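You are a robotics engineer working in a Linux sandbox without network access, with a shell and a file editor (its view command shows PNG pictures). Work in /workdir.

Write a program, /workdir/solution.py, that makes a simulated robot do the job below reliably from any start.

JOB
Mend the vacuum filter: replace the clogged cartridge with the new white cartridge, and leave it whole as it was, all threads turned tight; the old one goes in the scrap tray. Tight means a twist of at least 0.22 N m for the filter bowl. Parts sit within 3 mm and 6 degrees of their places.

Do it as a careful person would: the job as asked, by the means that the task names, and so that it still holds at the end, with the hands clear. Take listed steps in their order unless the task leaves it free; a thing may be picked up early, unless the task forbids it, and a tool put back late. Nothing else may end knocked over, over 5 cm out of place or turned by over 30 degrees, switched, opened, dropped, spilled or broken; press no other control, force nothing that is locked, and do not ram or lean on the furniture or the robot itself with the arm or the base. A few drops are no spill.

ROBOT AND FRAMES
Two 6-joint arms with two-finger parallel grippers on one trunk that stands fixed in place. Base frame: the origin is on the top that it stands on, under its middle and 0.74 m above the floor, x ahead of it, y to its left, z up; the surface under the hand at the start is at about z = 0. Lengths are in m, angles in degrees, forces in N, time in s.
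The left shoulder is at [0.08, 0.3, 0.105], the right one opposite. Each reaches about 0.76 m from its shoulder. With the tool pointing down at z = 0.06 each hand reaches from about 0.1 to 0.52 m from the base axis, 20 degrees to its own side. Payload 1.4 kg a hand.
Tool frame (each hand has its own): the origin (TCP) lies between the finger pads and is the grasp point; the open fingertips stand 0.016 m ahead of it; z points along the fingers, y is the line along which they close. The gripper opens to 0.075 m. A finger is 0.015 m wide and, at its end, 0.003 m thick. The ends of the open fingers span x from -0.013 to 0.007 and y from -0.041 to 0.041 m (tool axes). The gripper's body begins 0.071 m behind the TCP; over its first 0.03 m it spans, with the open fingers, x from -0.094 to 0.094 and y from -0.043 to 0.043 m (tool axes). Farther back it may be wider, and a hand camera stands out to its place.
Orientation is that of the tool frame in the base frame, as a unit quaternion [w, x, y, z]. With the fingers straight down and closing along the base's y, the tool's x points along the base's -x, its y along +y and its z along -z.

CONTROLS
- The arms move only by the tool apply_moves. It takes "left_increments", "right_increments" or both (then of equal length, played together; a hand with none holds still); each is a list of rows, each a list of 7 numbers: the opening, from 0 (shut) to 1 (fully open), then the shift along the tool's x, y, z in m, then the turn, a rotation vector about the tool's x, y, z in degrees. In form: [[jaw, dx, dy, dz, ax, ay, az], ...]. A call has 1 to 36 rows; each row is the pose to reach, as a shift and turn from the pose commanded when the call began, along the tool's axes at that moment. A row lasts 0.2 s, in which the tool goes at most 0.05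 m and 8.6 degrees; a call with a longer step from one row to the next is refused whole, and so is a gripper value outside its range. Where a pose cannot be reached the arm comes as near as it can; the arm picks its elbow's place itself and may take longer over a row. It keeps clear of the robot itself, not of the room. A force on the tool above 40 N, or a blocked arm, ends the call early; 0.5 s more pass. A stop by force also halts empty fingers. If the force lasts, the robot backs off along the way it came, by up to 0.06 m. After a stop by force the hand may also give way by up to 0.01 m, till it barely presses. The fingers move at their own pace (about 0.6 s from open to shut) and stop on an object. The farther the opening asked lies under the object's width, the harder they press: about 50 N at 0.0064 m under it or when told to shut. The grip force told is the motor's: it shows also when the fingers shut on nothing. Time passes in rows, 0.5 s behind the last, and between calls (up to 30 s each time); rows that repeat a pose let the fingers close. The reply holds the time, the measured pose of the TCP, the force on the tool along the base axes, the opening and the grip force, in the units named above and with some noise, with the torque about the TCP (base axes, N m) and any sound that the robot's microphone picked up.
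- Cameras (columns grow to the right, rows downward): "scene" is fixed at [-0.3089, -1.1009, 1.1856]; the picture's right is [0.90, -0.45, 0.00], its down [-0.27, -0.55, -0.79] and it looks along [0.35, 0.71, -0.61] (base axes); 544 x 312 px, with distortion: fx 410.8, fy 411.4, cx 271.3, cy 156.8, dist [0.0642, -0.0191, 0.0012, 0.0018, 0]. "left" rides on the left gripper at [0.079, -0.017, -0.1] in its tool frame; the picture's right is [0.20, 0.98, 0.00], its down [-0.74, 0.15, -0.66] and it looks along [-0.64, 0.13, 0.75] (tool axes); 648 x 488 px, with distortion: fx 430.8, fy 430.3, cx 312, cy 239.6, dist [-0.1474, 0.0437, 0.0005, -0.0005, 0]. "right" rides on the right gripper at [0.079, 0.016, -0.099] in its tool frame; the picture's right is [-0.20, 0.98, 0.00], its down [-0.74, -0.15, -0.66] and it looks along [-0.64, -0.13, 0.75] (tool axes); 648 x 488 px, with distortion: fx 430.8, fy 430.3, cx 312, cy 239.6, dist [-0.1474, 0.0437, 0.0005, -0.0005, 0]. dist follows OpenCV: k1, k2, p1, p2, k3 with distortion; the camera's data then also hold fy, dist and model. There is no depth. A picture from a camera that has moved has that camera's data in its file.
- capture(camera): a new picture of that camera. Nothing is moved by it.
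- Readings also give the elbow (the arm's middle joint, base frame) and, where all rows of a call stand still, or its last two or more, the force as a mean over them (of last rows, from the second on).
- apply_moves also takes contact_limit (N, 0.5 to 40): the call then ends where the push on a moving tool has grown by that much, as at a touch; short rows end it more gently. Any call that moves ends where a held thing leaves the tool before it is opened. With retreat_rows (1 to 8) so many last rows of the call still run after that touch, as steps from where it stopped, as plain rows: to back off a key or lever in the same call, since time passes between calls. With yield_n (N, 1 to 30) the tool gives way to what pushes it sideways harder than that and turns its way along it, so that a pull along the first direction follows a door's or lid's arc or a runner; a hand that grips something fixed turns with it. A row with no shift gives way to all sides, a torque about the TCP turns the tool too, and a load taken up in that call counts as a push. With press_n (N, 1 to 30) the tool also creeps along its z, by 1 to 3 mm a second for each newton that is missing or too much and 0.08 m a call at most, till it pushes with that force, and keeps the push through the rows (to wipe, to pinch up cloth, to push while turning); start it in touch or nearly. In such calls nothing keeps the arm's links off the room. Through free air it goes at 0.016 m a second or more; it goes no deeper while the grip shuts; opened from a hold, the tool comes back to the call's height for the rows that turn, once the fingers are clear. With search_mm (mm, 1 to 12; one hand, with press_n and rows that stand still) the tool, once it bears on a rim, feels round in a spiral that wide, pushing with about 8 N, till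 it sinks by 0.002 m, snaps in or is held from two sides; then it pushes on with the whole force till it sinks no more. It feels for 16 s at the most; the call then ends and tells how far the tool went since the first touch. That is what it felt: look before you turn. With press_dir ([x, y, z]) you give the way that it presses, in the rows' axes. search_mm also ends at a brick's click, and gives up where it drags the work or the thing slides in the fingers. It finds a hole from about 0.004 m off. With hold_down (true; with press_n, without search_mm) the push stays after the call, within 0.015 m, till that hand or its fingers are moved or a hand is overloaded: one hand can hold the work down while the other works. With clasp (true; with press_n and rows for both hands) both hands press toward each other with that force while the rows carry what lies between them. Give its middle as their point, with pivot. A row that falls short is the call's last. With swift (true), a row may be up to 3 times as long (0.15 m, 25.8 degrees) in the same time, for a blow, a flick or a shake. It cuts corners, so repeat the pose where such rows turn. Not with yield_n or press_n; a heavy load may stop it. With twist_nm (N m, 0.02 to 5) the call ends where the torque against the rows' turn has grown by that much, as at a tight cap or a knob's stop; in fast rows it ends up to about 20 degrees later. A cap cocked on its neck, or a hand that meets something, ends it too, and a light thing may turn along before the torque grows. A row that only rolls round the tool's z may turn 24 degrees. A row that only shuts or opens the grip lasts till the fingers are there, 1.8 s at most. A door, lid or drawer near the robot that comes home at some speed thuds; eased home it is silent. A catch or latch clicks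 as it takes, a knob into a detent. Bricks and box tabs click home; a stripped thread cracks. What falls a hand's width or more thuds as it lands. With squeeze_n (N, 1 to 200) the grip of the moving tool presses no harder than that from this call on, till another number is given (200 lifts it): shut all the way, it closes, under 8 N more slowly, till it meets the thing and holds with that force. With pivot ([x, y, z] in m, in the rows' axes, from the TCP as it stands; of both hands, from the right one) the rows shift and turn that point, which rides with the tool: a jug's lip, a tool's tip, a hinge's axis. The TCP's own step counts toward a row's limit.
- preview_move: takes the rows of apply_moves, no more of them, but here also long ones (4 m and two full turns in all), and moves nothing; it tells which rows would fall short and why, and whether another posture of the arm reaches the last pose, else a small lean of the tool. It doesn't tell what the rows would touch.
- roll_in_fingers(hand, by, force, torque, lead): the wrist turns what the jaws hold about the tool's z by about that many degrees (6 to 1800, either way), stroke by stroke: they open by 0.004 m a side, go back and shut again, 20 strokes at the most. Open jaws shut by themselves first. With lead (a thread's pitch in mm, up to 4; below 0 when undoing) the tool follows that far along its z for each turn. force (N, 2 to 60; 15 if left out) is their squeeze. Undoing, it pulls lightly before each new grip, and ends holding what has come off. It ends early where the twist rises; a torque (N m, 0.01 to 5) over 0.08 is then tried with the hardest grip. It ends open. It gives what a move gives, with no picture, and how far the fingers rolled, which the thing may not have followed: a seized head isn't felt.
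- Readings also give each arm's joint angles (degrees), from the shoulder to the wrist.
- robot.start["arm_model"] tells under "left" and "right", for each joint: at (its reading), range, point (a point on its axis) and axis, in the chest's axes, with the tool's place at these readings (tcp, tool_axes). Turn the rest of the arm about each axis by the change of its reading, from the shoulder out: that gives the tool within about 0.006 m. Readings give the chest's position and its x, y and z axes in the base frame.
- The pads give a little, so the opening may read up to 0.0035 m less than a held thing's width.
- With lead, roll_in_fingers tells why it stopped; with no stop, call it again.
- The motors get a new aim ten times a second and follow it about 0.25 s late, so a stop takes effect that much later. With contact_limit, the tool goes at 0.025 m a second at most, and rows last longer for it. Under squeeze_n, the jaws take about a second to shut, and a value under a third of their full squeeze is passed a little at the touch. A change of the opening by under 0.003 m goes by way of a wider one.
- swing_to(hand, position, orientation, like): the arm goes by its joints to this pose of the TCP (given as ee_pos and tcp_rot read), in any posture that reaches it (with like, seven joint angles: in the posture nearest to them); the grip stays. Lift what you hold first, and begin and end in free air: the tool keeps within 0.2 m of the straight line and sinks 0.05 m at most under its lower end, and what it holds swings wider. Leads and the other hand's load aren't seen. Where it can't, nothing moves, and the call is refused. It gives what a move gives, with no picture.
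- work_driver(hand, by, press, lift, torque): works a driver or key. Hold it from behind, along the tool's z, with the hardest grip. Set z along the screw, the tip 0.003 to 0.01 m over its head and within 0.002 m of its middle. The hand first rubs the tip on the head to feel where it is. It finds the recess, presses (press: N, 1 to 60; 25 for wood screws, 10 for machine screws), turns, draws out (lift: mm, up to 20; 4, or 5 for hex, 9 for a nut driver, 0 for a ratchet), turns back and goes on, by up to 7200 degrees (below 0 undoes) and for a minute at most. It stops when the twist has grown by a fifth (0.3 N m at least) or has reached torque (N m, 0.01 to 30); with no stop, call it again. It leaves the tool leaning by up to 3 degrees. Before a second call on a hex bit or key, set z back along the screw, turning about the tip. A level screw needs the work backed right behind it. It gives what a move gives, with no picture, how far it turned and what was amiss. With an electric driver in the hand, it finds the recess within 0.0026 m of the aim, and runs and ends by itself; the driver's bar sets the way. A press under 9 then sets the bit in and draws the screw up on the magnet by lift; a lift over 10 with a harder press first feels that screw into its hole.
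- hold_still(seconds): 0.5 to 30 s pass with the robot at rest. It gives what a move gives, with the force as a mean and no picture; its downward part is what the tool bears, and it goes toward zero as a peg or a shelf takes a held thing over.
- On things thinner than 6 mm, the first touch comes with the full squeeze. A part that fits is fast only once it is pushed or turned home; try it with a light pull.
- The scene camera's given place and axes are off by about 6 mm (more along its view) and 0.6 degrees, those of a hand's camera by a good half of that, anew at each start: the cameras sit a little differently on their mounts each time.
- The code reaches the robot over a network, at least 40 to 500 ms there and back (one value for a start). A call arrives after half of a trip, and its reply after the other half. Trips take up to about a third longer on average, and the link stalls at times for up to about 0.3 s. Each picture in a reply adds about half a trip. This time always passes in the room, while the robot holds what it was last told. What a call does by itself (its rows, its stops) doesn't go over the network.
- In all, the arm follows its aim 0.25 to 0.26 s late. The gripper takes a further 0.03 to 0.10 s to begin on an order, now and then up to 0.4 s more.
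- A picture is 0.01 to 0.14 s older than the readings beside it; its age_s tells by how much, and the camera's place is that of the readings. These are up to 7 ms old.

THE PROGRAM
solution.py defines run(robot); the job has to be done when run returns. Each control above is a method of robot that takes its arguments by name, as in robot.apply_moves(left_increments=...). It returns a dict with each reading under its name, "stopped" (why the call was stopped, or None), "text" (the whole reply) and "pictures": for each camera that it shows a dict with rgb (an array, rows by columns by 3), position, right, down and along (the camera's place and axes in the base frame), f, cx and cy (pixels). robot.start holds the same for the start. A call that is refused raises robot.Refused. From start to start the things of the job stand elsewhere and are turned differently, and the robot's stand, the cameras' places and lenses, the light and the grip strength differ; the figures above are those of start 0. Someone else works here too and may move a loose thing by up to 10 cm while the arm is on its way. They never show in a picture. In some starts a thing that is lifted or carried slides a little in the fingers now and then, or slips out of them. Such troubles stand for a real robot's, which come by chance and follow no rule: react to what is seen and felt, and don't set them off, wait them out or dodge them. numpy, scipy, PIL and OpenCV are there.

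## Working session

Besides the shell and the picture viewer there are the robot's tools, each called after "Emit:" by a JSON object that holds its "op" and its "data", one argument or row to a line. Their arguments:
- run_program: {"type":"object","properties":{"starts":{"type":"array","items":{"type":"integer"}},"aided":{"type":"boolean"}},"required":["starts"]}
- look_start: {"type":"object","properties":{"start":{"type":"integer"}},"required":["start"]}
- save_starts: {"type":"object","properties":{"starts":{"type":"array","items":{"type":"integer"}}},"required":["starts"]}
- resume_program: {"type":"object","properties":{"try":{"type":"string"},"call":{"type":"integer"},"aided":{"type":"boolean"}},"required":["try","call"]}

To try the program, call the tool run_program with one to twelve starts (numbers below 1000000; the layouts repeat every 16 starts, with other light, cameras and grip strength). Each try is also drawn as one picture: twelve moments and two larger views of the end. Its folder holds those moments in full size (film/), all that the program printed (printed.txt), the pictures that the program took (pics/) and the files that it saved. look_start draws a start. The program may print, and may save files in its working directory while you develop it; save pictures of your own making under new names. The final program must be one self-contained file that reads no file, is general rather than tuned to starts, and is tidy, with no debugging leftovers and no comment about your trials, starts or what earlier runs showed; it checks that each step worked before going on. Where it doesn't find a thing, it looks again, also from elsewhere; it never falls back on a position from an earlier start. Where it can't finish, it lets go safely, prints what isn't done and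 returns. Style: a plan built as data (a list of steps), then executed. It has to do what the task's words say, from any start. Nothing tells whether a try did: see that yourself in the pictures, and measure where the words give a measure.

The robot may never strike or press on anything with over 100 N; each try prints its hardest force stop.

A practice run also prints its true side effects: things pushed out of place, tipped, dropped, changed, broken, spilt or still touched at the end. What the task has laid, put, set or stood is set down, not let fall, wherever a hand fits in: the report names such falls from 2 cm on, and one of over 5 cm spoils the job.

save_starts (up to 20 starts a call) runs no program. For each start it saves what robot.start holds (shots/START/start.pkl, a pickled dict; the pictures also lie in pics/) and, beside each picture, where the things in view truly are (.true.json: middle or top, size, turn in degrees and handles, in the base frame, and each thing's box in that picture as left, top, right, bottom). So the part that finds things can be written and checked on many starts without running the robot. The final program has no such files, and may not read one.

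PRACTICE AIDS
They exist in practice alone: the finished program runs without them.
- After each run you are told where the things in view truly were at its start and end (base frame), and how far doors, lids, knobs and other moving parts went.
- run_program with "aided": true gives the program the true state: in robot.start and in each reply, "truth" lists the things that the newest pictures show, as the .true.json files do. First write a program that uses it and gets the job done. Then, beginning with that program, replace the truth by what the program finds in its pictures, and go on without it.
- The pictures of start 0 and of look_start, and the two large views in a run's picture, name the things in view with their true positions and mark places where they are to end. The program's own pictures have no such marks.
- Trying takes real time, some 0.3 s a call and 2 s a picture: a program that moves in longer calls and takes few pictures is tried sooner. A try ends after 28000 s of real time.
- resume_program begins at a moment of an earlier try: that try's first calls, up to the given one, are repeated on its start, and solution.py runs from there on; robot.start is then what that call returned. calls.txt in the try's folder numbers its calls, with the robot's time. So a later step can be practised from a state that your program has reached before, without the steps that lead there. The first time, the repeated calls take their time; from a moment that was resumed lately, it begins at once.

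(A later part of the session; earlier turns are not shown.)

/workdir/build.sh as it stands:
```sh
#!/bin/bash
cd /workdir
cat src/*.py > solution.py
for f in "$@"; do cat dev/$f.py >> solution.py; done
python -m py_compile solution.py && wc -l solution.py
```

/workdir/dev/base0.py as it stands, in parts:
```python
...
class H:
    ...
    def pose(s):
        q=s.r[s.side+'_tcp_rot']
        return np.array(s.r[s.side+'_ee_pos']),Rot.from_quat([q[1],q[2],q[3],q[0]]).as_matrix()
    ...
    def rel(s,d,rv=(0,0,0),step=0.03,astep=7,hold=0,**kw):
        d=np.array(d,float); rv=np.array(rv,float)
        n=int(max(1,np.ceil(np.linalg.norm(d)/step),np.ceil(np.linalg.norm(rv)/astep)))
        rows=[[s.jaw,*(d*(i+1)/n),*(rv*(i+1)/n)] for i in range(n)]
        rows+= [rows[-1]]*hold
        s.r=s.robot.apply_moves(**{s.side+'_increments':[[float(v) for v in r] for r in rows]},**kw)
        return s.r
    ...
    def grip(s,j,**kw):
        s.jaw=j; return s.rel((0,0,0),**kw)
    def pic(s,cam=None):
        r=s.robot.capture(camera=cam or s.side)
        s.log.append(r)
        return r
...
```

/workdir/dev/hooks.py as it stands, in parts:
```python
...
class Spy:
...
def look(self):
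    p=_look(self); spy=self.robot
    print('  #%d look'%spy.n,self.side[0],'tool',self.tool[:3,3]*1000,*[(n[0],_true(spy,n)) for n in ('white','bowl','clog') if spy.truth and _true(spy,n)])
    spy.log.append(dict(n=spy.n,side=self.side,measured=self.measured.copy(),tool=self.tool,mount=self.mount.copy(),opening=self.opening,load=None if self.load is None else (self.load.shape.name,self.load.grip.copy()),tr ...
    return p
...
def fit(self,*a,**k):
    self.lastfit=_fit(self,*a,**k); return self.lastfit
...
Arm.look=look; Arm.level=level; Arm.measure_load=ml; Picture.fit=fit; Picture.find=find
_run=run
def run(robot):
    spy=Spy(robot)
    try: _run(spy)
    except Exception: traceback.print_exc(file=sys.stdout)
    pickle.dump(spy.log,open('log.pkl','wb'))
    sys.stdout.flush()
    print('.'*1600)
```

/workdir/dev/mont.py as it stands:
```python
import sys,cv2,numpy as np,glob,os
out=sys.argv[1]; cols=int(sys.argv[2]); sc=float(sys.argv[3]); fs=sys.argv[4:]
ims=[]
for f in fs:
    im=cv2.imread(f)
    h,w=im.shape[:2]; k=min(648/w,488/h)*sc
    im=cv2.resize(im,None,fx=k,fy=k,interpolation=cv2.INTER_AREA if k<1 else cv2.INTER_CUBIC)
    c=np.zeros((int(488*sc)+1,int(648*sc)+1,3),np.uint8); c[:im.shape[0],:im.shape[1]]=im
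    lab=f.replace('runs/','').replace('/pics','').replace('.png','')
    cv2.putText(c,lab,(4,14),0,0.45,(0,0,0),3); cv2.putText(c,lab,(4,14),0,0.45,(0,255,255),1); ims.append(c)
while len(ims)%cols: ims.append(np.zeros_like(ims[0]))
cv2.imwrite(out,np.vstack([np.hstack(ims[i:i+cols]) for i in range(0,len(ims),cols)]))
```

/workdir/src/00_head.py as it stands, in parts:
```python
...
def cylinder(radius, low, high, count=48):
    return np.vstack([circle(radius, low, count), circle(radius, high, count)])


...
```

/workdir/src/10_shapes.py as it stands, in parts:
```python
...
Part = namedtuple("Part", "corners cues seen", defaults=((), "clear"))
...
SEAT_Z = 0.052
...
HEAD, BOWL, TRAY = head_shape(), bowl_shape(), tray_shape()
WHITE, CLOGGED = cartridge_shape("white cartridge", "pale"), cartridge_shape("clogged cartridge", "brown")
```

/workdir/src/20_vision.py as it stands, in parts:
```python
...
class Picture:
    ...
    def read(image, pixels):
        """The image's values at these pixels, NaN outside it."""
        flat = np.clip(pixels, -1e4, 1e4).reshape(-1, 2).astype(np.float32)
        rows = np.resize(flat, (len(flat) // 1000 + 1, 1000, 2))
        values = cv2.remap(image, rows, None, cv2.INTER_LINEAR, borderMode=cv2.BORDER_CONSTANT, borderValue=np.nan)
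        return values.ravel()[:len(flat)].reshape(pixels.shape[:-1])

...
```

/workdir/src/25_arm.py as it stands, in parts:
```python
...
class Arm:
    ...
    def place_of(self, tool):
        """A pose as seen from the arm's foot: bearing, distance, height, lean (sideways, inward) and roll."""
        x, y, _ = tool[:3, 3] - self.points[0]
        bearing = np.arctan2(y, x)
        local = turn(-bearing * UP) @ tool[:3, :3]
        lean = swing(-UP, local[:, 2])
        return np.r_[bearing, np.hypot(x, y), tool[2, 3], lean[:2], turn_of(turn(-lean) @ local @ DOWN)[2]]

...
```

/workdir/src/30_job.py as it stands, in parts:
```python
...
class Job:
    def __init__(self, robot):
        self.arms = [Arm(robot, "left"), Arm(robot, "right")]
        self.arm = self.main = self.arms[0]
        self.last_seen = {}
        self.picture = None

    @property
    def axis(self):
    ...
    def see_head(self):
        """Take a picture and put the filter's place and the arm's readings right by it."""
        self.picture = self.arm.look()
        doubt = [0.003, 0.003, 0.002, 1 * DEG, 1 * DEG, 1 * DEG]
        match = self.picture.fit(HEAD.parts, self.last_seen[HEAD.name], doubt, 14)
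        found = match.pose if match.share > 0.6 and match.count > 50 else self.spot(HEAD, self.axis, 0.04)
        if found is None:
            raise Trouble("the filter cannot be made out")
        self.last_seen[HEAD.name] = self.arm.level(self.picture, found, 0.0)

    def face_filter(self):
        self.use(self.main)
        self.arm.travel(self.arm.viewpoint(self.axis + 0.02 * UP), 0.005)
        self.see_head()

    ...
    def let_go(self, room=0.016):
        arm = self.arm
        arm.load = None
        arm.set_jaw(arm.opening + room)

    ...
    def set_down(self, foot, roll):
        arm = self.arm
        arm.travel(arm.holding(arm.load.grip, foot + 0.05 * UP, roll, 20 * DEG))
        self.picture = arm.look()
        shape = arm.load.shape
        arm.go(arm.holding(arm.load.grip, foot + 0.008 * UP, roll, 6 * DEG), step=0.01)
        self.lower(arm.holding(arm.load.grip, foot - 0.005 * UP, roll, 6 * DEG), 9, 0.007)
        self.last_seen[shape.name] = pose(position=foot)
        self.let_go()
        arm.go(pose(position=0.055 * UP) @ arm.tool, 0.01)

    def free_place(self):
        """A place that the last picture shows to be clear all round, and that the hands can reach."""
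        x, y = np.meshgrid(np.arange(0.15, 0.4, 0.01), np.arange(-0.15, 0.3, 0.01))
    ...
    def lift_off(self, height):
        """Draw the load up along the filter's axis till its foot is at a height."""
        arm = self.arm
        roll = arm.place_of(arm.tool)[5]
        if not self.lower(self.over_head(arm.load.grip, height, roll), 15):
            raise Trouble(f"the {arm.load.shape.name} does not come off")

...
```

Emit:
{"op": "run_program", "data": {
  "starts": [0,1,2],
  "aided": true
}}

```text
start 0: the program ran to its end; ended at 25 s after 19 calls; force stops 0; side effects: none; picture: runs/009_start0/film.png
truly, at the start (base frame, m): white cartridge middle [0.2, 0.012, 0.024], turned -123.0 degrees; filter bowl middle [0.32, 0.1, 0.074], turned -90.0 degrees; clogged cartridge middle [0.32, 0.1, 0.076], turned -90.0 degrees; scrap tray top [0.263, 0.241, 0.004], turned -85.0 degrees; red cap middle [0.31, 0.395, 0.008], turned -180.0 degrees; scrap tray middle [0.263, 0.241, 0.018], turned -85.0 degrees; blue plug middle [0.37, 0.454, 0.008], turned -90.0 degrees; suction cup pack middle [0.18, -0.26, 0.018], turned -80.0 degrees; leaflet middle [0.58, 0.092, 0.133], turned -86.0 degrees; blue plug middle [0.37, 0.542, 0.008], turned -90.0 degrees; blue lead middle [0.254, 0.498, 0.003]; black plug middle [0.37, 0.59, 0.008], turned -90.0 degrees; black lead middle [0.254, 0.634, 0.003]; black plug middle [0.37, 0.678, 0.008], turned -90.0 degrees
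truly, at the end (base frame, m): white cartridge middle [0.2, 0.012, 0.024], turned -123.0 degrees; filter bowl middle [0.32, 0.1, 0.074], turned -90.0 degrees; clogged cartridge middle [0.32, 0.1, 0.076], turned -90.0 degrees; scrap tray top [0.263, 0.241, 0.004], turned -85.0 degrees; scrap tray middle [0.263, 0.241, 0.018], turned -85.0 degrees; suction cup pack middle [0.18, -0.26, 0.018], turned -80.0 degrees; leaflet middle [0.58, 0.092, 0.133], turned -86.0 degrees; blue plug middle [0.37, 0.454, 0.008], turned -90.0 degrees; blue lead middle [0.254, 0.498, 0.003]; blue plug middle [0.37, 0.542, 0.008], turned -90.0 degrees
.3 111.2  74.4] ('w', ([200, 12, 24], -123.0, 0)) ('b', ([320, 100, 74], -90.0, 0)) ('c', ([320, 100, 76], -90.0, 0))
     level -> [322.5 109.7   0. ] yaw -1.4 slant [-0.3 -3.6] lift -1.2 roll 39 last fit 0.77 244
  #18 l t25 7r j0.99 [ 1.9 -1.4 -1.3] [ -0.1   0.3 -40.2]  p [323.1 109.5  77.7] F [1.7, -1.5, 0.5] Tz -0.07 w75.2 q4 71 q6 73 
  #19 look l tool [323.2 109.3  76.4] ('w', ([200, 12, 24], -123.0, 0)) ('b', ([320, 100, 74], -90.0, 0)) ('c', ([320, 100, 76], -90.0, 0))
Traceback (most recent call last):
  File "solution.py", line 934, in run
    try: _run(spy)
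         ~~~~^^^^^
  File "solution.py", line 888, in run
    action(job)
    ~~~~~~^^^^^
  File "solution.py", line 809, in unscrew_bowl
    self.see_head()
    ~~~~~~~~~~~~~^^
  File "solution.py", line 639, in see_head
    raise Trouble("the filter cannot be made out")
<run_path>.Trouble: the filter cannot be made out
................................................................................................................................................................................................................................................................................................................................................................................................................................................................................................................................................................................................................................................................................................................................................................................................................................................................................................................................................................................................................................................................................................................................................................................................................................................................................................................................................................................................................................................................................................................................................................................................................................................................

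start 1: the program ran to its end; ended at 24 s after 18 calls; force stops 0; side effects: none; picture: runs/009_start1/film.png
truly, at the start (base frame, m): white cartridge middle [0.28, 0.079, 0.024], turned 154.0 degrees; filter bowl middle [0.32, 0.2, 0.074], turned -90.0 degrees; clogged cartridge middle [0.32, 0.2, 0.076], turned -90.0 degrees; scrap tray middle [0.311, 0.401, 0.018], turned -74.0 degrees; leaflet middle [0.567, 0.195, 0.133], turned -95.0 degrees; red cap middle [0.31, 0.495, 0.008], turned -180.0 degrees; suction cup pack middle [0.18, -0.16, 0.018], turned -80.0 degrees; blue plug middle [0.37, 0.554, 0.008], turned -90.0 degrees; blue lead middle [0.254, 0.598, 0.003]; blue plug middle [0.37, 0.642, 0.008], turned -90.0 degrees; black plug middle [0.37, 0.69, 0.008], turned -90.0 degrees; fitting pack middle [0.21, -0.675, 0.014], turned -95.0 degrees; label feeder middle [0.396, -0.735, 0.038], turned -90.0 degrees
truly, at the end (base frame, m): white cartridge middle [0.28, 0.079, 0.024], turned 154.0 degrees; filter bowl middle [0.32, 0.2, 0.074], turned -90.0 degrees; clogged cartridge middle [0.32, 0.2, 0.076], turned -90.0 degrees; scrap tray middle [0.311, 0.401, 0.018], turned -74.0 degrees; leaflet middle [0.567, 0.195, 0.133], turned -95.0 degrees; red cap middle [0.31, 0.495, 0.008], turned -180.0 degrees; blue plug middle [0.37, 0.554, 0.008], turned -90.0 degrees; blue lead middle [0.254, 0.598, 0.003]; fitting pack middle [0.21, -0.675, 0.014], turned -95.0 degrees; label feeder middle [0.396, -0.735, 0.038], turned -90.0 degrees
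[319.4 194.9  75. ] ('w', ([280, 79, 24], 154.0, 0)) ('b', ([320, 200, 74], -90.0, 0)) ('c', ([320, 200, 76], -90.0, 0))
     level -> [319.5 196.2   0. ] yaw 0.2 slant [1.5 2.6] lift -1.2 roll 40 last fit 0.70 241
  #17 l t24 7r j0.99 [-0.5  1.1 -2.8] [  0.2   0.  -40.1]  p [318.9 196.5  77. ] F [-1.4, 0.3, -1.3] Tz -0.04 w75.2 q4 62 q6 70 
  #18 look l tool [319.8 196.4  75.9] ('w', ([280, 79, 24], 154.0, 0)) ('b', ([320, 200, 74], -90.0, 0)) ('c', ([320, 200, 76], -90.0, 0))
Traceback (most recent call last):
  File "solution.py", line 934, in run
    try: _run(spy)
         ~~~~^^^^^
  File "solution.py", line 888, in run
    action(job)
    ~~~~~~^^^^^
  File "solution.py", line 809, in unscrew_bowl
    self.see_head()
    ~~~~~~~~~~~~~^^
  File "solution.py", line 639, in see_head
    raise Trouble("the filter cannot be made out")
<run_path>.Trouble: the filter cannot be made out
.............................................................................................................................................................................................................................................................................................................................................................................................................................................................................................................................................................................................................................................................................................................................................................................................................................................................................................................................................................................................................................................................................................................................................................................................................................................................................................................................................................................................................................................................................................................................................................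...................................................................................................

start 2: the program ran to its end; ended at 21 s after 17 calls; force stops 0; side effects: none; picture: runs/009_start2/film.png
truly, at the start (base frame, m): white cartridge middle [0.269, 0.031, 0.024], turned -62.0 degrees; filter bowl middle [0.27, 0.2, 0.074], turned -90.0 degrees; clogged cartridge middle [0.27, 0.2, 0.076], turned -90.0 degrees; scrap tray top [0.258, 0.361, 0.004], turned -96.0 degrees; scrap tray middle [0.258, 0.361, 0.018], turned -96.0 degrees; leaflet middle [0.452, 0.208, 0.133], turned -94.0 degrees; red cap middle [0.26, 0.495, 0.008], turned -180.0 degrees; blue plug middle [0.32, 0.554, 0.008], turned -90.0 degrees; suction cup pack middle [0.13, -0.16, 0.018], turned -80.0 degrees; blue lead middle [0.204, 0.598, 0.003]
truly, at the end (base frame, m): white cartridge middle [0.269, 0.031, 0.024], turned -62.0 degrees; filter bowl middle [0.27, 0.2, 0.074], turned -90.0 degrees; clogged cartridge middle [0.27, 0.2, 0.076], turned -90.0 degrees; scrap tray top [0.258, 0.361, 0.004], turned -96.0 degrees; leaflet middle [0.452, 0.208, 0.133], turned -94.0 degrees; scrap tray middle [0.258, 0.361, 0.018], turned -96.0 degrees; red cap middle [0.26, 0.495, 0.008], turned -180.0 degrees; suction cup pack middle [0.13, -0.16, 0.018], turned -80.0 degrees; blue plug middle [0.32, 0.554, 0.008], turned -90.0 degrees; blue lead middle [0.204, 0.598, 0.003]; blue plug middle [0.32, 0.642, 0.008], turned -90.0 degrees
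 [271.7 200.5  75.6] ('w', ([269, 31, 24], -62.0, 0)) ('b', ([270, 200, 74], -90.0, 0)) ('c', ([270, 200, 76], -90.0, 0))
     level -> [270.9 201.4   0. ] yaw 0.3 slant [-0.7 -0.6] lift 0.4 roll 40 last fit 0.76 254
  #16 l t21 7r j0.99 [ 0.6  1.1 -0.1] [ -0.1   0.  -40.2]  p [271.  201.   75.4] F [0.6, 0.4, 0.8] Tz -0.04 w74.7 q4 65 q6 70 
  #17 look l tool [271.3 200.8  75.5] ('w', ([269, 31, 24], -62.0, 0)) ('b', ([270, 200, 74], -90.0, 0)) ('c', ([270, 200, 76], -90.0, 0))
Traceback (most recent call last):
  File "solution.py", line 934, in run
    try: _run(spy)
         ~~~~^^^^^
  File "solution.py", line 888, in run
    action(job)
    ~~~~~~^^^^^
  File "solution.py", line 809, in unscrew_bowl
    self.see_head()
    ~~~~~~~~~~~~~^^
  File "solution.py", line 639, in see_head
    raise Trouble("the filter cannot be made out")
<run_path>.Trouble: the filter cannot be made out
.............................................................................................................................................................................................................................................................................................................................................................................................................................................................................................................................................................................................................................................................................................................................................................................................................................................................................................................................................................................................................................................................................................................................................................................................................................................................................................................................................................................................................................................................................................................................................................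...................................................................................................
```

```bash
cd /workdir; python - <<'E'
s=open('dev/hooks.py').read()
a=s.index('_run=run')
s=s[:a]+'''_run=run
def run(robot):
    import contextlib
    spy=Spy(robot)
    with open('log.txt','w') as f, contextlib.redirect_stdout(f):
        try: _run(spy)
        except Exception: traceback.print_exc(file=sys.stdout)
    pickle.dump(spy.log,open('log.pkl','wb'))
    print([l[:110] for l in open('log.txt').read().split('\\n') if l and not l.startswith(' ')][-2:])
'''
s=s.replace("spy.log.append(dict(n=spy.n,","spy.log.append(dict(camera=p.camera.copy(),n=spy.n,")
open('dev/hooks.py','w').write(s)
E
python dev/mont.py /tmp/m.png 3 0.8 $(ls runs/009_start0/pics/*_left.png | tail -3) $(ls runs/009_start2/pics/*_left.png | tail -3)
```

```text
(no output)
```

View /tmp/m.png

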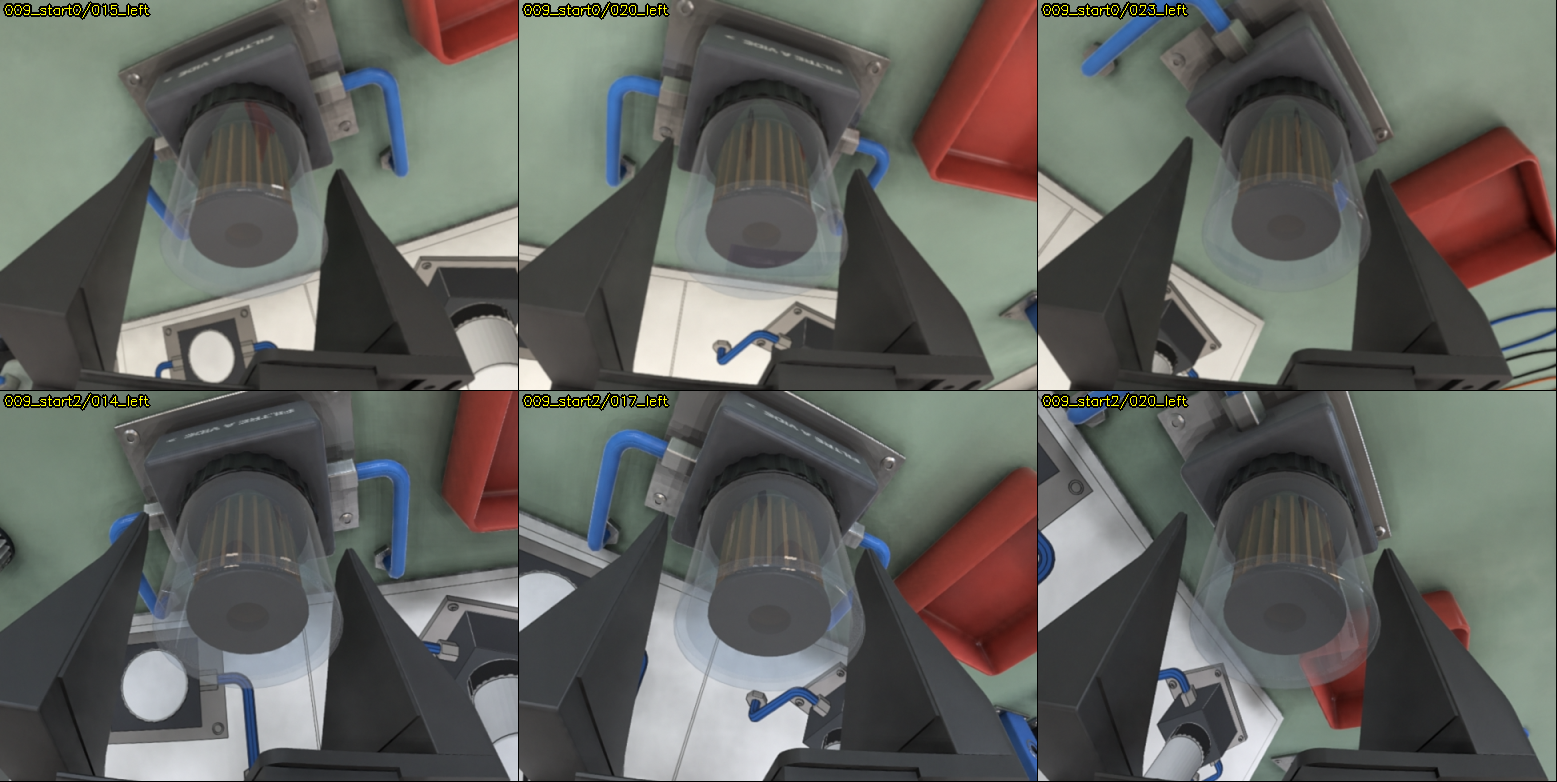

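```bash
cd /workdir; python - <<'E'
s=open('src/30_job.py').read()
s=s.replace('''        match = self.picture.fit(HEAD.parts, self.last_seen[HEAD.name], doubt, 14)
''','''        parts = HEAD.parts + [Part(cylinder(shape.radius + 0.001, SEAT_Z, SEAT_Z + 0.055)) for shape in self.mounted]
        match = self.picture.fit(parts, self.last_seen[HEAD.name], doubt, 14)
''')
s=s.replace("        self.picture = None\n","        self.picture = None\n        self.mounted = [CLOGGED, BOWL]\n")
s=s.replace('''        roll = arm.place_of(arm.tool)[5]
        if not self.lower''','''        roll = arm.place_of(arm.tool)[5]
        self.mounted.pop()
        if not self.lower''')
s=s.replace('''        self.let_go()
        self.face_filter()

    def screw''','''        self.let_go()
        self.mounted.append(WHITE)
        self.face_filter()

    def screw''')
open('src/30_job.py','w').write(s)
E
./build.sh hooks
```

```text
943 solution.py
```

Emit:
{"op": "run_program", "data": {
  "starts": [0,1,2],
  "aided": true
}}

```text
start 0: the program ran to its end; ended at 417 s after 225 calls; force stops 0; side effects: none; picture: runs/010_start0/film.png
truly, at the start (base frame, m): white cartridge middle [0.2, 0.012, 0.024], turned -123.0 degrees; filter bowl middle [0.32, 0.1, 0.074], turned -90.0 degrees; clogged cartridge middle [0.32, 0.1, 0.076], turned -90.0 degrees; scrap tray top [0.263, 0.241, 0.004], turned -85.0 degrees; red cap middle [0.31, 0.395, 0.008], turned -180.0 degrees; scrap tray middle [0.263, 0.241, 0.018], turned -85.0 degrees; blue plug middle [0.37, 0.454, 0.008], turned -90.0 degrees; suction cup pack middle [0.18, -0.26, 0.018], turned -80.0 degrees; leaflet middle [0.58, 0.092, 0.133], turned -86.0 degrees; blue plug middle [0.37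, 0.542, 0.008], turned -90.0 degrees; blue lead middle [0.254, 0.498, 0.003]; black plug middle [0.37, 0.59, 0.008], turned -90.0 degrees; black lead middle [0.254, 0.634, 0.003]; black plug middle [0.37, 0.678, 0.008], turned -90.0 degrees
truly, at the end (base frame, m): white cartridge middle [0.32, 0.1, 0.076], turned -98.0 degrees; filter bowl middle [0.32, 0.1, 0.074], turned -70.0 degrees; clogged cartridge middle [0.262, 0.242, 0.028], turned -58.0 degrees; scrap tray top [0.263, 0.241, 0.004], turned -85.0 degrees; scrap tray middle [0.263, 0.241, 0.018], turned -85.0 degrees; suction cup pack middle [0.18, -0.26, 0.018], turned -80.0 degrees; leaflet middle [0.58, 0.092, 0.133], turned -86.0 degrees; blue plug middle [0.37, 0.454, 0.008], turned -90.0 degrees; blue lead middle [0.254, 0.498, 0.003]
['white', 'bowl on']

start 1: the program ran to its end; ended at 460 s after 251 calls; force stops 0; side effects: lf new is still touched; picture: runs/010_start1/film.png
truly, at the start (base frame, m): white cartridge middle [0.28, 0.079, 0.024], turned 154.0 degrees; filter bowl middle [0.32, 0.2, 0.074], turned -90.0 degrees; clogged cartridge middle [0.32, 0.2, 0.076], turned -90.0 degrees; scrap tray middle [0.311, 0.401, 0.018], turned -74.0 degrees; leaflet middle [0.567, 0.195, 0.133], turned -95.0 degrees; red cap middle [0.31, 0.495, 0.008], turned -180.0 degrees; suction cup pack middle [0.18, -0.16, 0.018], turned -80.0 degrees; blue plug middle [0.37, 0.554, 0.008], turned -90.0 degrees; blue lead middle [0.254, 0.598, 0.003]; blue plug middle [0.37, 0.642, 0.008], turned -90.0 degrees; black plug middle [0.37, 0.69, 0.008], turned -90.0 degrees; fitting pack middle [0.21, -0.675, 0.014], turned -95.0 degrees; label feeder middle [0.396,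 -0.735, 0.038], turned -90.0 degrees
truly, at the end (base frame, m): white cartridge middle [0.124, 0.227, 0.018], turned 93.0 degrees; filter bowl middle [0.32, 0.2, 0.074], turned -39.0 degrees; clogged cartridge middle [0.31, 0.397, 0.028], turned -52.0 degrees; scrap tray top [0.311, 0.401, 0.004], turned -74.0 degrees; scrap tray middle [0.311, 0.401, 0.018], turned -74.0 degrees; leaflet middle [0.567, 0.195, 0.133], turned -95.0 degrees; red cap middle [0.31, 0.495, 0.008], turned -180.0 degrees; blue plug middle [0.37, 0.554, 0.008], turned -90.0 degrees; blue lead middle [0.254, 0.598, 0.003]; fitting pack middle [0.21, -0.675, 0.014], turned -95.0 degrees; label feeder middle [0.396, -0.735, 0.038], turned -90.0 degrees
['white', 'bowl on']

start 2: the program ran to its end; ended at 247 s after 146 calls; force stops 0; side effects: lf new is still touched; picture: runs/010_start2/film.png
truly, at the start (base frame, m): white cartridge middle [0.269, 0.031, 0.024], turned -62.0 degrees; filter bowl middle [0.27, 0.2, 0.074], turned -90.0 degrees; clogged cartridge middle [0.27, 0.2, 0.076], turned -90.0 degrees; scrap tray top [0.258, 0.361, 0.004], turned -96.0 degrees; scrap tray middle [0.258, 0.361, 0.018], turned -96.0 degrees; leaflet middle [0.452, 0.208, 0.133], turned -94.0 degrees; red cap middle [0.26, 0.495, 0.008], turned -180.0 degrees; blue plug middle [0.32, 0.554, 0.008], turned -90.0 degrees; suction cup pack middle [0.13, -0.16, 0.018], turned -80.0 degrees; blue lead middle [0.204, 0.598, 0.003]
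truly, at the end (base frame, m): white cartridge middle [0.27, 0.2, 0.076], turned -36.0 degrees; filter bowl middle [0.176, 0.17, 0.034], turned -154.0 degrees; clogged cartridge middle [0.255, 0.362, 0.028], turned -50.0 degrees; scrap tray top [0.258, 0.361, 0.004], turned -96.0 degrees; scrap tray middle [0.258, 0.361, 0.018], turned -96.0 degrees; leaflet middle [0.452, 0.208, 0.133], turned -94.0 degrees; suction cup pack middle [0.13, -0.16, 0.018], turned -80.0 degrees; red cap middle [0.26, 0.495, 0.008], turned -180.0 degrees; blue plug middle [0.32, 0.554, 0.008], turned -90.0 degrees; blue lead middle [0.204, 0.598, 0.003]
['Traceback (most recent call last):', '<run_path>.Trouble: something is in the way of the fingers beside the bowl']
```

```bash
cd /workdir; for s in 0 1 2; do echo == $s; grep level runs/010_start$s/log.txt | sed -n 3,8p; done
```

```text
== 0
     level -> [324.7 110.9  -0. ] yaw -1.8 slant [-0.5 -3.2] lift -1.7 roll -1 last fit 0.98 251
     level -> [324.2 111.    0. ] yaw -1.8 slant [-0.5 -3.2] lift -1.9 roll -0 last fit 0.91 229
     level -> [322.  109.5   0. ] yaw -1.4 slant [-0.2 -3.5] lift -1.5 roll 40 last fit 0.93 250
     level -> [321.3 108.2   0. ] yaw -1.4 slant [-0.2 -3.4] lift 0.7 roll 80 last fit 0.94 201
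     level -> [325.9 110.6   0. ] yaw -1.8 slant [-0.9 -2.9] lift -1.6 roll -40 last fit 0.91 200
     level -> [328.4 111.    0. ] yaw -1.8 slant [-0.3 -3.3] lift -0.6 roll -80 last fit 0.82 117
== 1
     level -> [318.7 194.9   0. ] yaw 0.1 slant [1.3 2.6] lift 0.3 roll 0 last fit 0.98 256
     level -> [318.9 195.8  -0. ] yaw 0.3 slant [1.4 2.6] lift 0.6 roll -0 last fit 0.98 280
     level -> [319.5 196.6   0. ] yaw 0.3 slant [1.4 2.6] lift -1.1 roll 40 last fit 0.96 232
     level -> [320.8 197.4   0. ] yaw 0.5 slant [1.4 2.8] lift -1.4 roll 80 last fit 0.90 150
     level -> [317.8 193.9   0. ] yaw 0.1 slant [1.2 2.7] lift 0.3 roll -40 last fit 0.97 222
     level -> [315.7 194.7   0. ] yaw 0.1 slant [1.  3.8] lift -0.4 roll -81 last fit 0.97 122
== 2
     level -> [271.8 201.    0. ] yaw 0.2 slant [-1.2 -0.6] lift 0.0 roll -0 last fit 0.98 242
     level -> [271.5 201.1   0. ] yaw 0.1 slant [-0.9 -0.5] lift 0.1 roll -0 last fit 0.98 252
     level -> [271.1 201.4   0. ] yaw 0.2 slant [-0.6 -0.7] lift 0.4 roll 40 last fit 0.97 240
     level -> [271.2 200.9   0. ] yaw 0.4 slant [-0.8 -0.8] lift 1.4 roll 80 last fit 0.87 137
     level -> [271.8 200.7   0. ] yaw 0.1 slant [-1.4 -0.7] lift -0.5 roll -40 last fit 0.99 203
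     level -> [273.3 201.4   0. ] yaw 0.1 slant [-1.1 -0.7] lift -1.4 roll -80 last fit 1.00 119
```

```bash
cd /workdir; cat > dev/lg.sh <<'E'
#!/bin/bash
# lg.sh run from to [grep]
awk -v a=$2 -v b=$3 '{ if ($1 ~ /^#/) n=substr($1,2)+0; if (n>=a && n<=b) print }' /workdir/runs/$1/log.txt | sed "s/ q4 [-0-9]*//; s/stopped in row/STOP/; s/(left hand)//; s/the commanded pose now.*//; s/'//g; s/  */ /g; s/\[ /[/g" | cut -c1-${W:-200}
E
chmod +x dev/lg.sh; W=260 dev/lg.sh 010_start0 160 225 | grep -v "load \|level\|j0.9" | sed 's/(w, ([^)]*)) //; s/ (c, .*//; s/tool \[[^]]*\]//' | cut -c1-235 | tail -48
```

```text
 #160 l t274 4r j0.00 [-52.4 -0.5 11.6] [0.3 4.2 -0.2] p [323.4 110.3 148.9] F [-5.2, 3.7, -3.2] Tz 0.02 w51.8 q6 1 
 #161 look l  (b, ([316, 102, 147], -153.0, 3))
 #162 l t276 1r j0.00 [-2. 0.6 3.1] [-0. 0.9 0.1] p [326.1 109.2 145.7] F [-1.6, 2.1, -1.8] Tz -0.02 w51.8 q6 0 
 #163 l t276 1r j0.00 [0.4 0.4 0.3] [-0. 0. -0.2] p [325.9 110.6 144.9] F [5.6, -3.4, 2.1] Tz -0.02 w51.8 q6 0 
 #164 look l  (b, ([318, 102, 143], -153.0, 2))
 #165 l t280 13r j0.00 [-3.1 -1. 44.8] [-0.1 1.9 -0.4] {contact_limit: 10} p [326.4 109.5 100.7] F [-3.0, 1.6, -0.1] Tz -0.01 w51.8 q6 0 
 #166 look l  (b, ([319, 101, 98], -153.0, 0))
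 #167 l t282 1r j0.00 [-0.1 -0.7 4.2] [-0. -0.1 0.1] p [326.4 108.9 96.2] F [0.5, -0.7, 0.6] Tz 0.01 w51.8 q6 0 
 #168 look l  (b, ([319, 101, 94], -153.0, 0))
 #169 l t283 1r j0.00 [0.4 -0.5 -0.1] [-0.2 0.2 0.2] p [325.3 108.2 95.8] F [1.7, -0.7, -0.4] Tz -0.05 w51.8 q6 1 
 #170 l t284 1r j0.00 [0.2 0.6 -0.1] [0.3 0. 0.3] p [325.3 108.2 95.5] F [3.2, -2.5, 0.3] Tz -0.03 w51.8 q6 0 
 #171 l t285 1r j0.00 [0.2 0.6 -0.3] [-0.2 -0. -0. ] p [326.2 108.9 95.6] F [-1.1, 1.3, -0.2] Tz 0.0 w51.8 q6 0 
 #172 look l  (b, ([319, 100, 93], -153.0, 0))
 #173 l t289 13r j0.00 [1.4 1.8 -0.9] [0.6 -0.2 -80.2] p [326.1 110.5 97.2] F [2.8, -2.2, -0.7] Tz -0.02 w51.8 q6 73 
 #174 look l  (b, ([322, 99, 97], -74.0, 1))
 #175 l t291 1r j0.00 [3.6 1.5 5.7] [0.5 0.1 0.3] p [321.7 111.5 91.8] F [3.9, -2.8, 1.5] Tz 0.02 w51.8 q6 73 
 #176 l t292 1r j0.00 [0.6 -1.3 0.1] [-0.1 -0.1 0.6] p [322.9 109. 92. ] F [-3.1, 2.1, -0.9] Tz 0.04 w51.8 q6 73 
 #177 l t294 6r j0.00 [0. -0.4 16.5] [0. -0. 0.2] {contact_limit: 8} p [322.7 109.5 79.8] F [-4.9, 4.6, -3.1] Tz -0.01 w51.8 q6 73 STOP 6 : the force on the tool changed by as much as was asked; 
 #178 look l  (b, ([320, 100, 80], -74.0, 0))
 #179 l t302 34r j0.00 [4.9 -0. 0. ] [0.6 1.3 160.3] {press_n: 4, twist_nm: 0.3} p [323.5 105.9 79.8] F [5.0, -2.4, 4.5] Tz 0.1 w51.8 q6 -73 
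 #180 look l  (b, ([320, 100, 79], 125.0, 0))
 #185 l t313 1r j0.00 [-0. 0. 0.] [0. 0. -0.] {squeeze_n: 30} p [320.7 107.7 79.7] F [0.9, 0.2, 0.5] Tz -0.02 w52.0 q6 73 
 #186 l t320 34r j0.00 [2.3 -0.4 -0. ] [1.1 1.6 160. ] {press_n: 4, twist_nm: 0.3} p [325.2 108.9 79. ] F [5.9, -1.5, 6.2] Tz 0.09 w52.0 q6 -72 
 #187 look l  (b, ([320, 100, 79], -31.0, 0))
 #193 l t332 1r j0.00 [0. 0. 0.] [0. -0. 0.] {squeeze_n: 30} p [321.4 108.4 79.2] F [3.7, -2.8, 2.0] Tz -0.05 w51.4 q6 72 
 #194 l t339 33r j0.00 [3.3 -0.4 -0. ] [0.7 1.6 159.8] {press_n: 4, twist_nm: 0.3} p [325. 108.6 78.6] F [4.0, 0.7, 4.3] Tz 0.04 w51.5 q6 -72 
 #195 look l  (b, ([320, 100, 78], 171.0, 0))
 #200 l t350 1r j0.00 [0. 0. 0.] [-0. 0. -0.] {squeeze_n: 30} p [321. 107.7 79.4] F [-3.6, 2.4, -0.4] Tz 0.08 w51.5 q6 73 
 #201 l t357 33r j0.00 [2.5 -0.2 -0. ] [1.1 1.1 159.9] {press_n: 4, twist_nm: 0.3} p [324.8 108.7 78.8] F [6.2, -0.1, 5.1] Tz 0.11 w51.5 q6 -72 
 #202 look l  (b, ([320, 100, 77], 14.0, 0))
 #207 l t368 1r j0.00 [-0. 0. 0.] [-0. 0. -0.] {squeeze_n: 30} p [320.9 107.9 80. ] F [-0.4, 1.2, 0.4] Tz -0.04 w51.6 q6 73 
 #208 l t375 34r j0.00 [2.6 -0.4 -0. ] [0.9 1.3 160.2] {press_n: 4, twist_nm: 0.3} p [325.2 109.5 79.4] F [2.0, -0.8, 4.7] Tz 0.03 w51.3 q6 -72 
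 #209 look l  (b, ([320, 100, 76], -141.0, 0))
 #213 l t385 1r j0.00 [0. 0. 0.] [-0. -0. -0.] {squeeze_n: 30} p [321. 107.7 80.3] F [-4.5, 3.0, 0.1] Tz 0.02 w51.2 q6 73 
 #214 l t392 34r j0.00 [2.5 -0.2 -0. ] [0.9 1.3 160.1] {press_n: 4, twist_nm: 0.3} p [325. 108.9 80.5] F [6.1, -2.5, 5.1] Tz 0.07 w51.2 q6 -72 
 #215 look l  (b, ([320, 100, 75], 65.0, 0))
 #219 l t402 1r j0.00 [-0. 0. -0.] [-0. 0. -0.] {squeeze_n: 30} p [321.3 107.9 80.2] F [-2.9, 2.3, -0.2] Tz 0.04 w51.6 q6 73 
 #220 l t410 34r j0.00 [2.8 -0.1 -0. ] [0.8 1.1 160.2] {press_n: 4, twist_nm: 0.3} p [325.8 110.7 80.5] F [-2.0, 2.9, -1.3] Tz -0.15 w51.5 q6 -54 STOP 31 : the torque grew by the amount asked; the commanded pose is now the measured one
 #221 look l  (b, ([320, 100, 74], -70.0, 0))
 #225 look l  (b, ([320, 100, 74], -70.0, 0))
```

```bash
cd /workdir; n=$(grep -n "^white" runs/010_start1/log.txt | cut -d: -f1); sed -n "$((n+14)),$((n+40))p" runs/010_start1/log.txt | sed "s/ ('b'.*//; s/  */ /g" | cut -c1-260; W=250 dev/lg.sh 010_start2 143 146 | head -8
```

```text
 #134 l t255 1r j0.77 [-1.4 0.7 14.6] [ 0. -0.3 0.2] p [278.7 70.4 63.3] F [-0.2, -1.3, 1.4] Tz -0.02 w57.6 q4 62 q6 -1 
 #135 l t258 10r j0.77 [ 3.2 0.3 34.8] [-0.2 0.3 0.2] {'contact_limit': 12} p [277. 71.2 27.9] F [-0.4, 0.0, 1.5] Tz 0.0 w57.6 q4 54 q6 -1 
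 #136 look l tool [276.3 71.6 29.4] ('w', ([280, 79, 24], 154.0, 0))
 level -> [276.3 69.9 0. ] yaw -0.0 slant [1.7 3. ] lift 1.3 roll -0 last fit 0.95 162
 #137 l t261 1r j0.00 [0. 0. 0.] [ 0. -0. 0.] {'squeeze_n': 30} p [276.8 71.1 27.2] F [-0.2, 0.7, -1.1] Tz 0.02 w34.7 q4 54 q6 -1 
 #138 l t262 4r j0.00 [ -1.5 -0.8 -29.9] [-0. 0. 0.] p [277.2 71.2 56.8] F [-1.2, 1.4, -1.7] Tz 0.01 w34.7 q4 60 q6 -1 
 load white [-1.5 0.2 28.2] [ 0. -0.2 -0. ] fit 0.68 118 foot [277.9 70.6 29.5]
 #139 look l tool [276.8 71.5 57.6] ('w', ([282, 80, 53], 153.0, 0))
 #140 l t265 6r j0.00 [ -4.7 -2.8 -97.2] [ 0. -0.2 -0. ] p [277.8 71.5 154.8] F [-3.4, 4.0, -3.5] Tz 0.02 w34.7 q4 82 q6 -1 
 #141 l t267 9r j0.00 [97. 99.2 -6.8] [ -1.2 -0.7 -24.8] p [283.6 210.2 153.2] F [1.4, -1.5, 0.4] Tz 0.02 w34.4 q4 80 q6 -1 
 load white [-2. 0.4 28.2] [-0.2 -0.1 -0. ] fit 0.66 113 foot [285.1 209.8 126. ]
 #142 look l tool [283.2 210.1 154.2] ('w', ([285, 215, 151], 174.0, 0))
 level -> [319.1 195.2 0. ] yaw 0.2 slant [1.3 2.5] lift 0.7 roll -0 last fit 0.99 250
 #143 l t269 2r j0.00 [-36.9 -0.7 0.4] [-0.2 0.2 0.1] p [318.9 195.1 153.6] F [-4.7, 1.6, -2.0] Tz -0.02 w34.4 q4 80 q6 -1 
 #144 l t270 2r j0.00 [ 3.7 0.9 33.9] [-0.1 0.7 -0.2] p [315.3 195.2 121.4] F [0.3, -0.1, 0.8] Tz -0.04 w34.4 q4 73 q6 -0 
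 load white [-2.1 0.4 28.3] [-0.3 -0.2 -0. ] fit 0.60 104 foot [316.9 195. 93.5]
 #145 look l tool [315. 195.3 121.8] ('w', ([317, 200, 119], 175.0, 0))
 level -> [318.9 194.6 0. ] yaw -0.1 slant [1.4 2.6] lift 1.4 roll 0 last fit 0.99 289
 #146 l t272 2r j0.00 [-1.2 0.9 16.2] [ 0.4 -0.3 0.2] p [317.4 196.2 105.3] F [0.2, -0.6, 1.2] Tz 0.0 w34.4 q4 69 q6 -1 
 #147 l t273 1r j0.00 [ 0. -0.7 0.3] [0.1 0.2 0.3] p [317.5 195.6 104.3] F [-2.3, 0.9, -0.9] Tz 0.01 w34.4 q4 70 q6 -1 
 #148 l t274 1r j0.00 [ 0.2 -0.4 -0.4] [-0.3 -0.2 -0.1] p [316.9 194.9 104.9] F [2.6, 0.1, 1.2] Tz -0.03 w34.4 q4 69 q6 -1 
 load white [-2.9 0.5 31.4] [-0.3 -1.5 0. ] fit 0.51 85 foot [319.1 194.2 74.7]
 #149 look l tool [316.4 194.9 106.1] ('w', ([319, 200, 99], 173.0, 1))
 level -> [318.8 194.5 0. ] yaw -0.0 slant [1.4 2.6] lift 0.9 roll 0 last fit 0.99 291
 #150 l t275 1r j0.00 [-0.5 0.1 -3.8] [ 0.1 1.3 -0.1] p [317.1 194.6 108.3] F [5.1, -0.7, 1.1] Tz -0.01 w34.4 q4 71 q6 -1 
 load white [-2.8 0.5 31.4] [-0.3 -1.5 0. ] fit 0.52 87 foot [319. 194. 77.9]
 #151 look l tool [317. 194.5 109.3] ('w', ([319, 200, 103], 173.0, 0))
 #143 l t241 1r j1.00 [3. 0.2 19.1] [-0.1 0. 0.3] p [181. 170. 77.7] F [-0.3, -0.5, 1.8] Tz 0.01 w74.4 q6 33 
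 #144 l t244 13r j1.00 [0.6 0.6 44.5] [-0.1 0.1 0.3] {contact_limit: 12} p [180.6 172.3 56.2] F [-2.1, 0.6, 0.9] Tz 0.05 w74.4 q6 33 STOP 9 : the force on the tool changed by as much as was asked; 
 #145 l t245 7r j1.00 [0. -1.6 23. ] [0.3 0.2 0. ] {contact_limit: 12} p [180.8 173.3 55.6] F [-2.2, 0.0, 0.1] Tz 0.0 w74.4 q6 33 STOP 3 : the force on the tool changed by as much as was asked; 
 #146 l t246 7r j1.00 [0.1 -2.7 22.4] [0.7 0.1 0. ] {contact_limit: 12} p [180.6 173.3 55.6] F [-1.5, 1.4, 0.9] Tz 0.07 w74.4 q6 33 STOP 3 : the force on the tool changed by as much as was asked; 
Traceback (most recent call last):
 File "solution.py", line 940, in run
 try: _run(spy)
 ~~~~^^^^^
```

```bash
cd /workdir; ls runs/010_start2/film; python - <<'E'
import cv2
im=cv2.imread('runs/010_start2/film.png'); print(im.shape)
E
W=230 dev/lg.sh 010_start1 152 162 | sed 's/ (b, .*//'; python dev/mont.py /tmp/m.png 3 0.8 $(ls runs/010_start2/pics/*_left.png | tail -2) $(ls runs/010_start2/film/* | tail -1)
```

```text
00_0s.png
01_21s.png
02_35s.png
03_61s.png
04_77s.png
05_102s.png
06_118s.png
07_145s.png
08_163s.png
09_193s.png
10_216s.png
11_247s.png
(1000, 1280, 3)
 #152 look l tool [317. 194.4 109.5] (w, ([319, 200, 103], 173.0, 0))
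 level -> [318.4 194.5 0. ] yaw -0.0 slant [1.3 2.6] lift 1.1 roll 0 last fit 1.00 293
 load white [-2.8 0.5 31.4] [-0.3 -1.5 0. ] fit 0.53 88 foot [319. 193.9 78. ]
 #153 look l tool [317. 194.4 109.5] (w, ([319, 200, 103], 173.0, 0))
 level -> [318.3 194.5 0. ] yaw -0.1 slant [1.3 2.6] lift 1.1 roll 0 last fit 1.00 292
 load white [-2.8 0.5 31.4] [-0.3 -1.5 0. ] fit 0.53 88 foot [319. 193.9 78. ]
 #154 look l tool [317. 194.4 109.5] (w, ([319, 200, 103], 173.0, 0))
 level -> [318.4 194.5 -0. ] yaw -0.0 slant [1.3 2.6] lift 1.1 roll 0 last fit 1.00 291
 #155 l t279 9r j0.00 [1.4 1.2 31. ] [-0. 0.1 -0.1] {contact_limit: 8} p [315.2 195.1 101.7] F [-3.2, 1.4, 0.2] Tz 0.0 w34.4 q6 -1 STOP 5 : the force on the tool changed by as much as was asked; 
 #156 l t280 8r j0.00 [-0.6 1.1 24.4] [-0. 0.1 -0.2] {contact_limit: 8} p [315.1 195.3 101.2] F [-2.3, 0.8, -0.2] Tz 0.0 w34.4 q6 -1 STOP 3 : the force on the tool changed by as much as was asked; 
 #157 l t282 7r j0.00 [-0.8 0.9 23.9] [-0. 0.1 -0.1] {contact_limit: 8} p [315.2 195.8 101.3] F [-2.9, 1.0, -0.5] Tz 0.0 w34.4 q6 -1 STOP 3 : the force on the tool changed by as much as was asked; 
 load white [-3.1 0.6 31.4] [-0.4 -1.7 0. ] fit 0.51 84 foot [317.1 195.2 70.6]
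 #158 look l tool [314.8 195.7 102.2] (w, ([317, 200, 96], 173.0, 0))
 level -> [319. 195.1 0. ] yaw 0.1 slant [1.3 2.5] lift 1.6 roll 0 last fit 0.99 305
 #159 l t283 1r j0.67 [0. 0. 0.] [0. -0. 0.] p [315.3 195.1 101. ] F [0.0, 0.5, 1.4] Tz 0.03 w50.3 q6 -1 
 #160 l t285 4r j0.67 [-1.1 -1.5 -52.3] [-0.3 -1.3 -0. ] p [316.7 194.8 152.6] F [-0.3, -0.1, -3.3] Tz -0.03 w50.3 q6 -1 
 #161 l t286 2r j0.67 [36.3 1.7 -2.2] [-0.2 -0.4 -0.4] p [283.4 210. 154.2] F [3.9, -1.4, 2.6] Tz -0.01 w50.3 q6 -0 
 #162 look l tool [282.9 210. 155.5] (w, ([124, 227, 19], 94.0, 88))
 level -> [319.6 195.4 0. ] yaw 0.2 slant [1.3 2.4] lift 1.1 roll 0 last fit 0.98 239
bowl on
```

View /workdir/runs/010_start2/film.png

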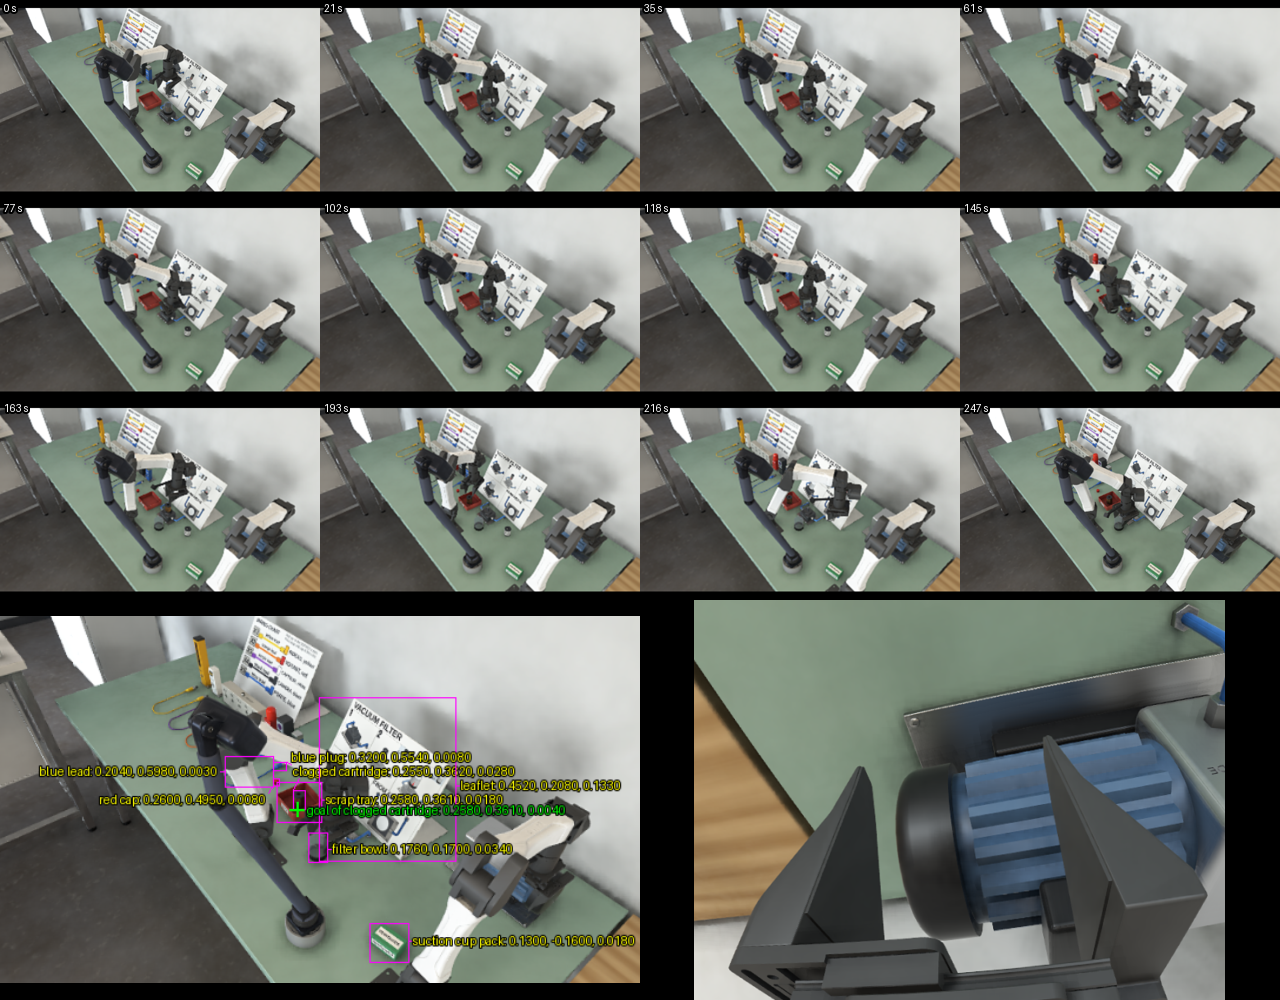

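```bash
cd /workdir; cp dev/base0.py solution.py; cat >> solution.py <<'E'
def run(robot):
    h=H(robot,'left'); h.jaw=0.0
    def st(tag):
        r=h.r; p,R=h.pose(); t=[x for x in h.pic()['truth'] if 'bowl' in x['name']][0]
        ex=[l for l in r['text'].split('\n') if not l.startswith(('right','chest','left','time')) and l.strip()]
        print(tag,'yaw %.1f'%np.degrees(np.arctan2(-R[1,0],-R[0,0])),'Tz',r['left_torque'][2],'g',r['left_grasp_force'],'bowl',t['yaw'],' '.join(ex)[:80])
    st('start')
    h.grip(0.9); h.rel((0,0,0),(0,0,-110)); h.rel((0,0,0),(0,0,10),hold=2); st('back')
    h.grip(0.0,squeeze_n=30); st('grip')
    for i in range(20):
        h.rel((0,0,0),(0,0,3 if i<12 else 6),hold=2); st('t%d'%i)
    h.grip(0.9); st('open')
E
```

```text
(no output)
```

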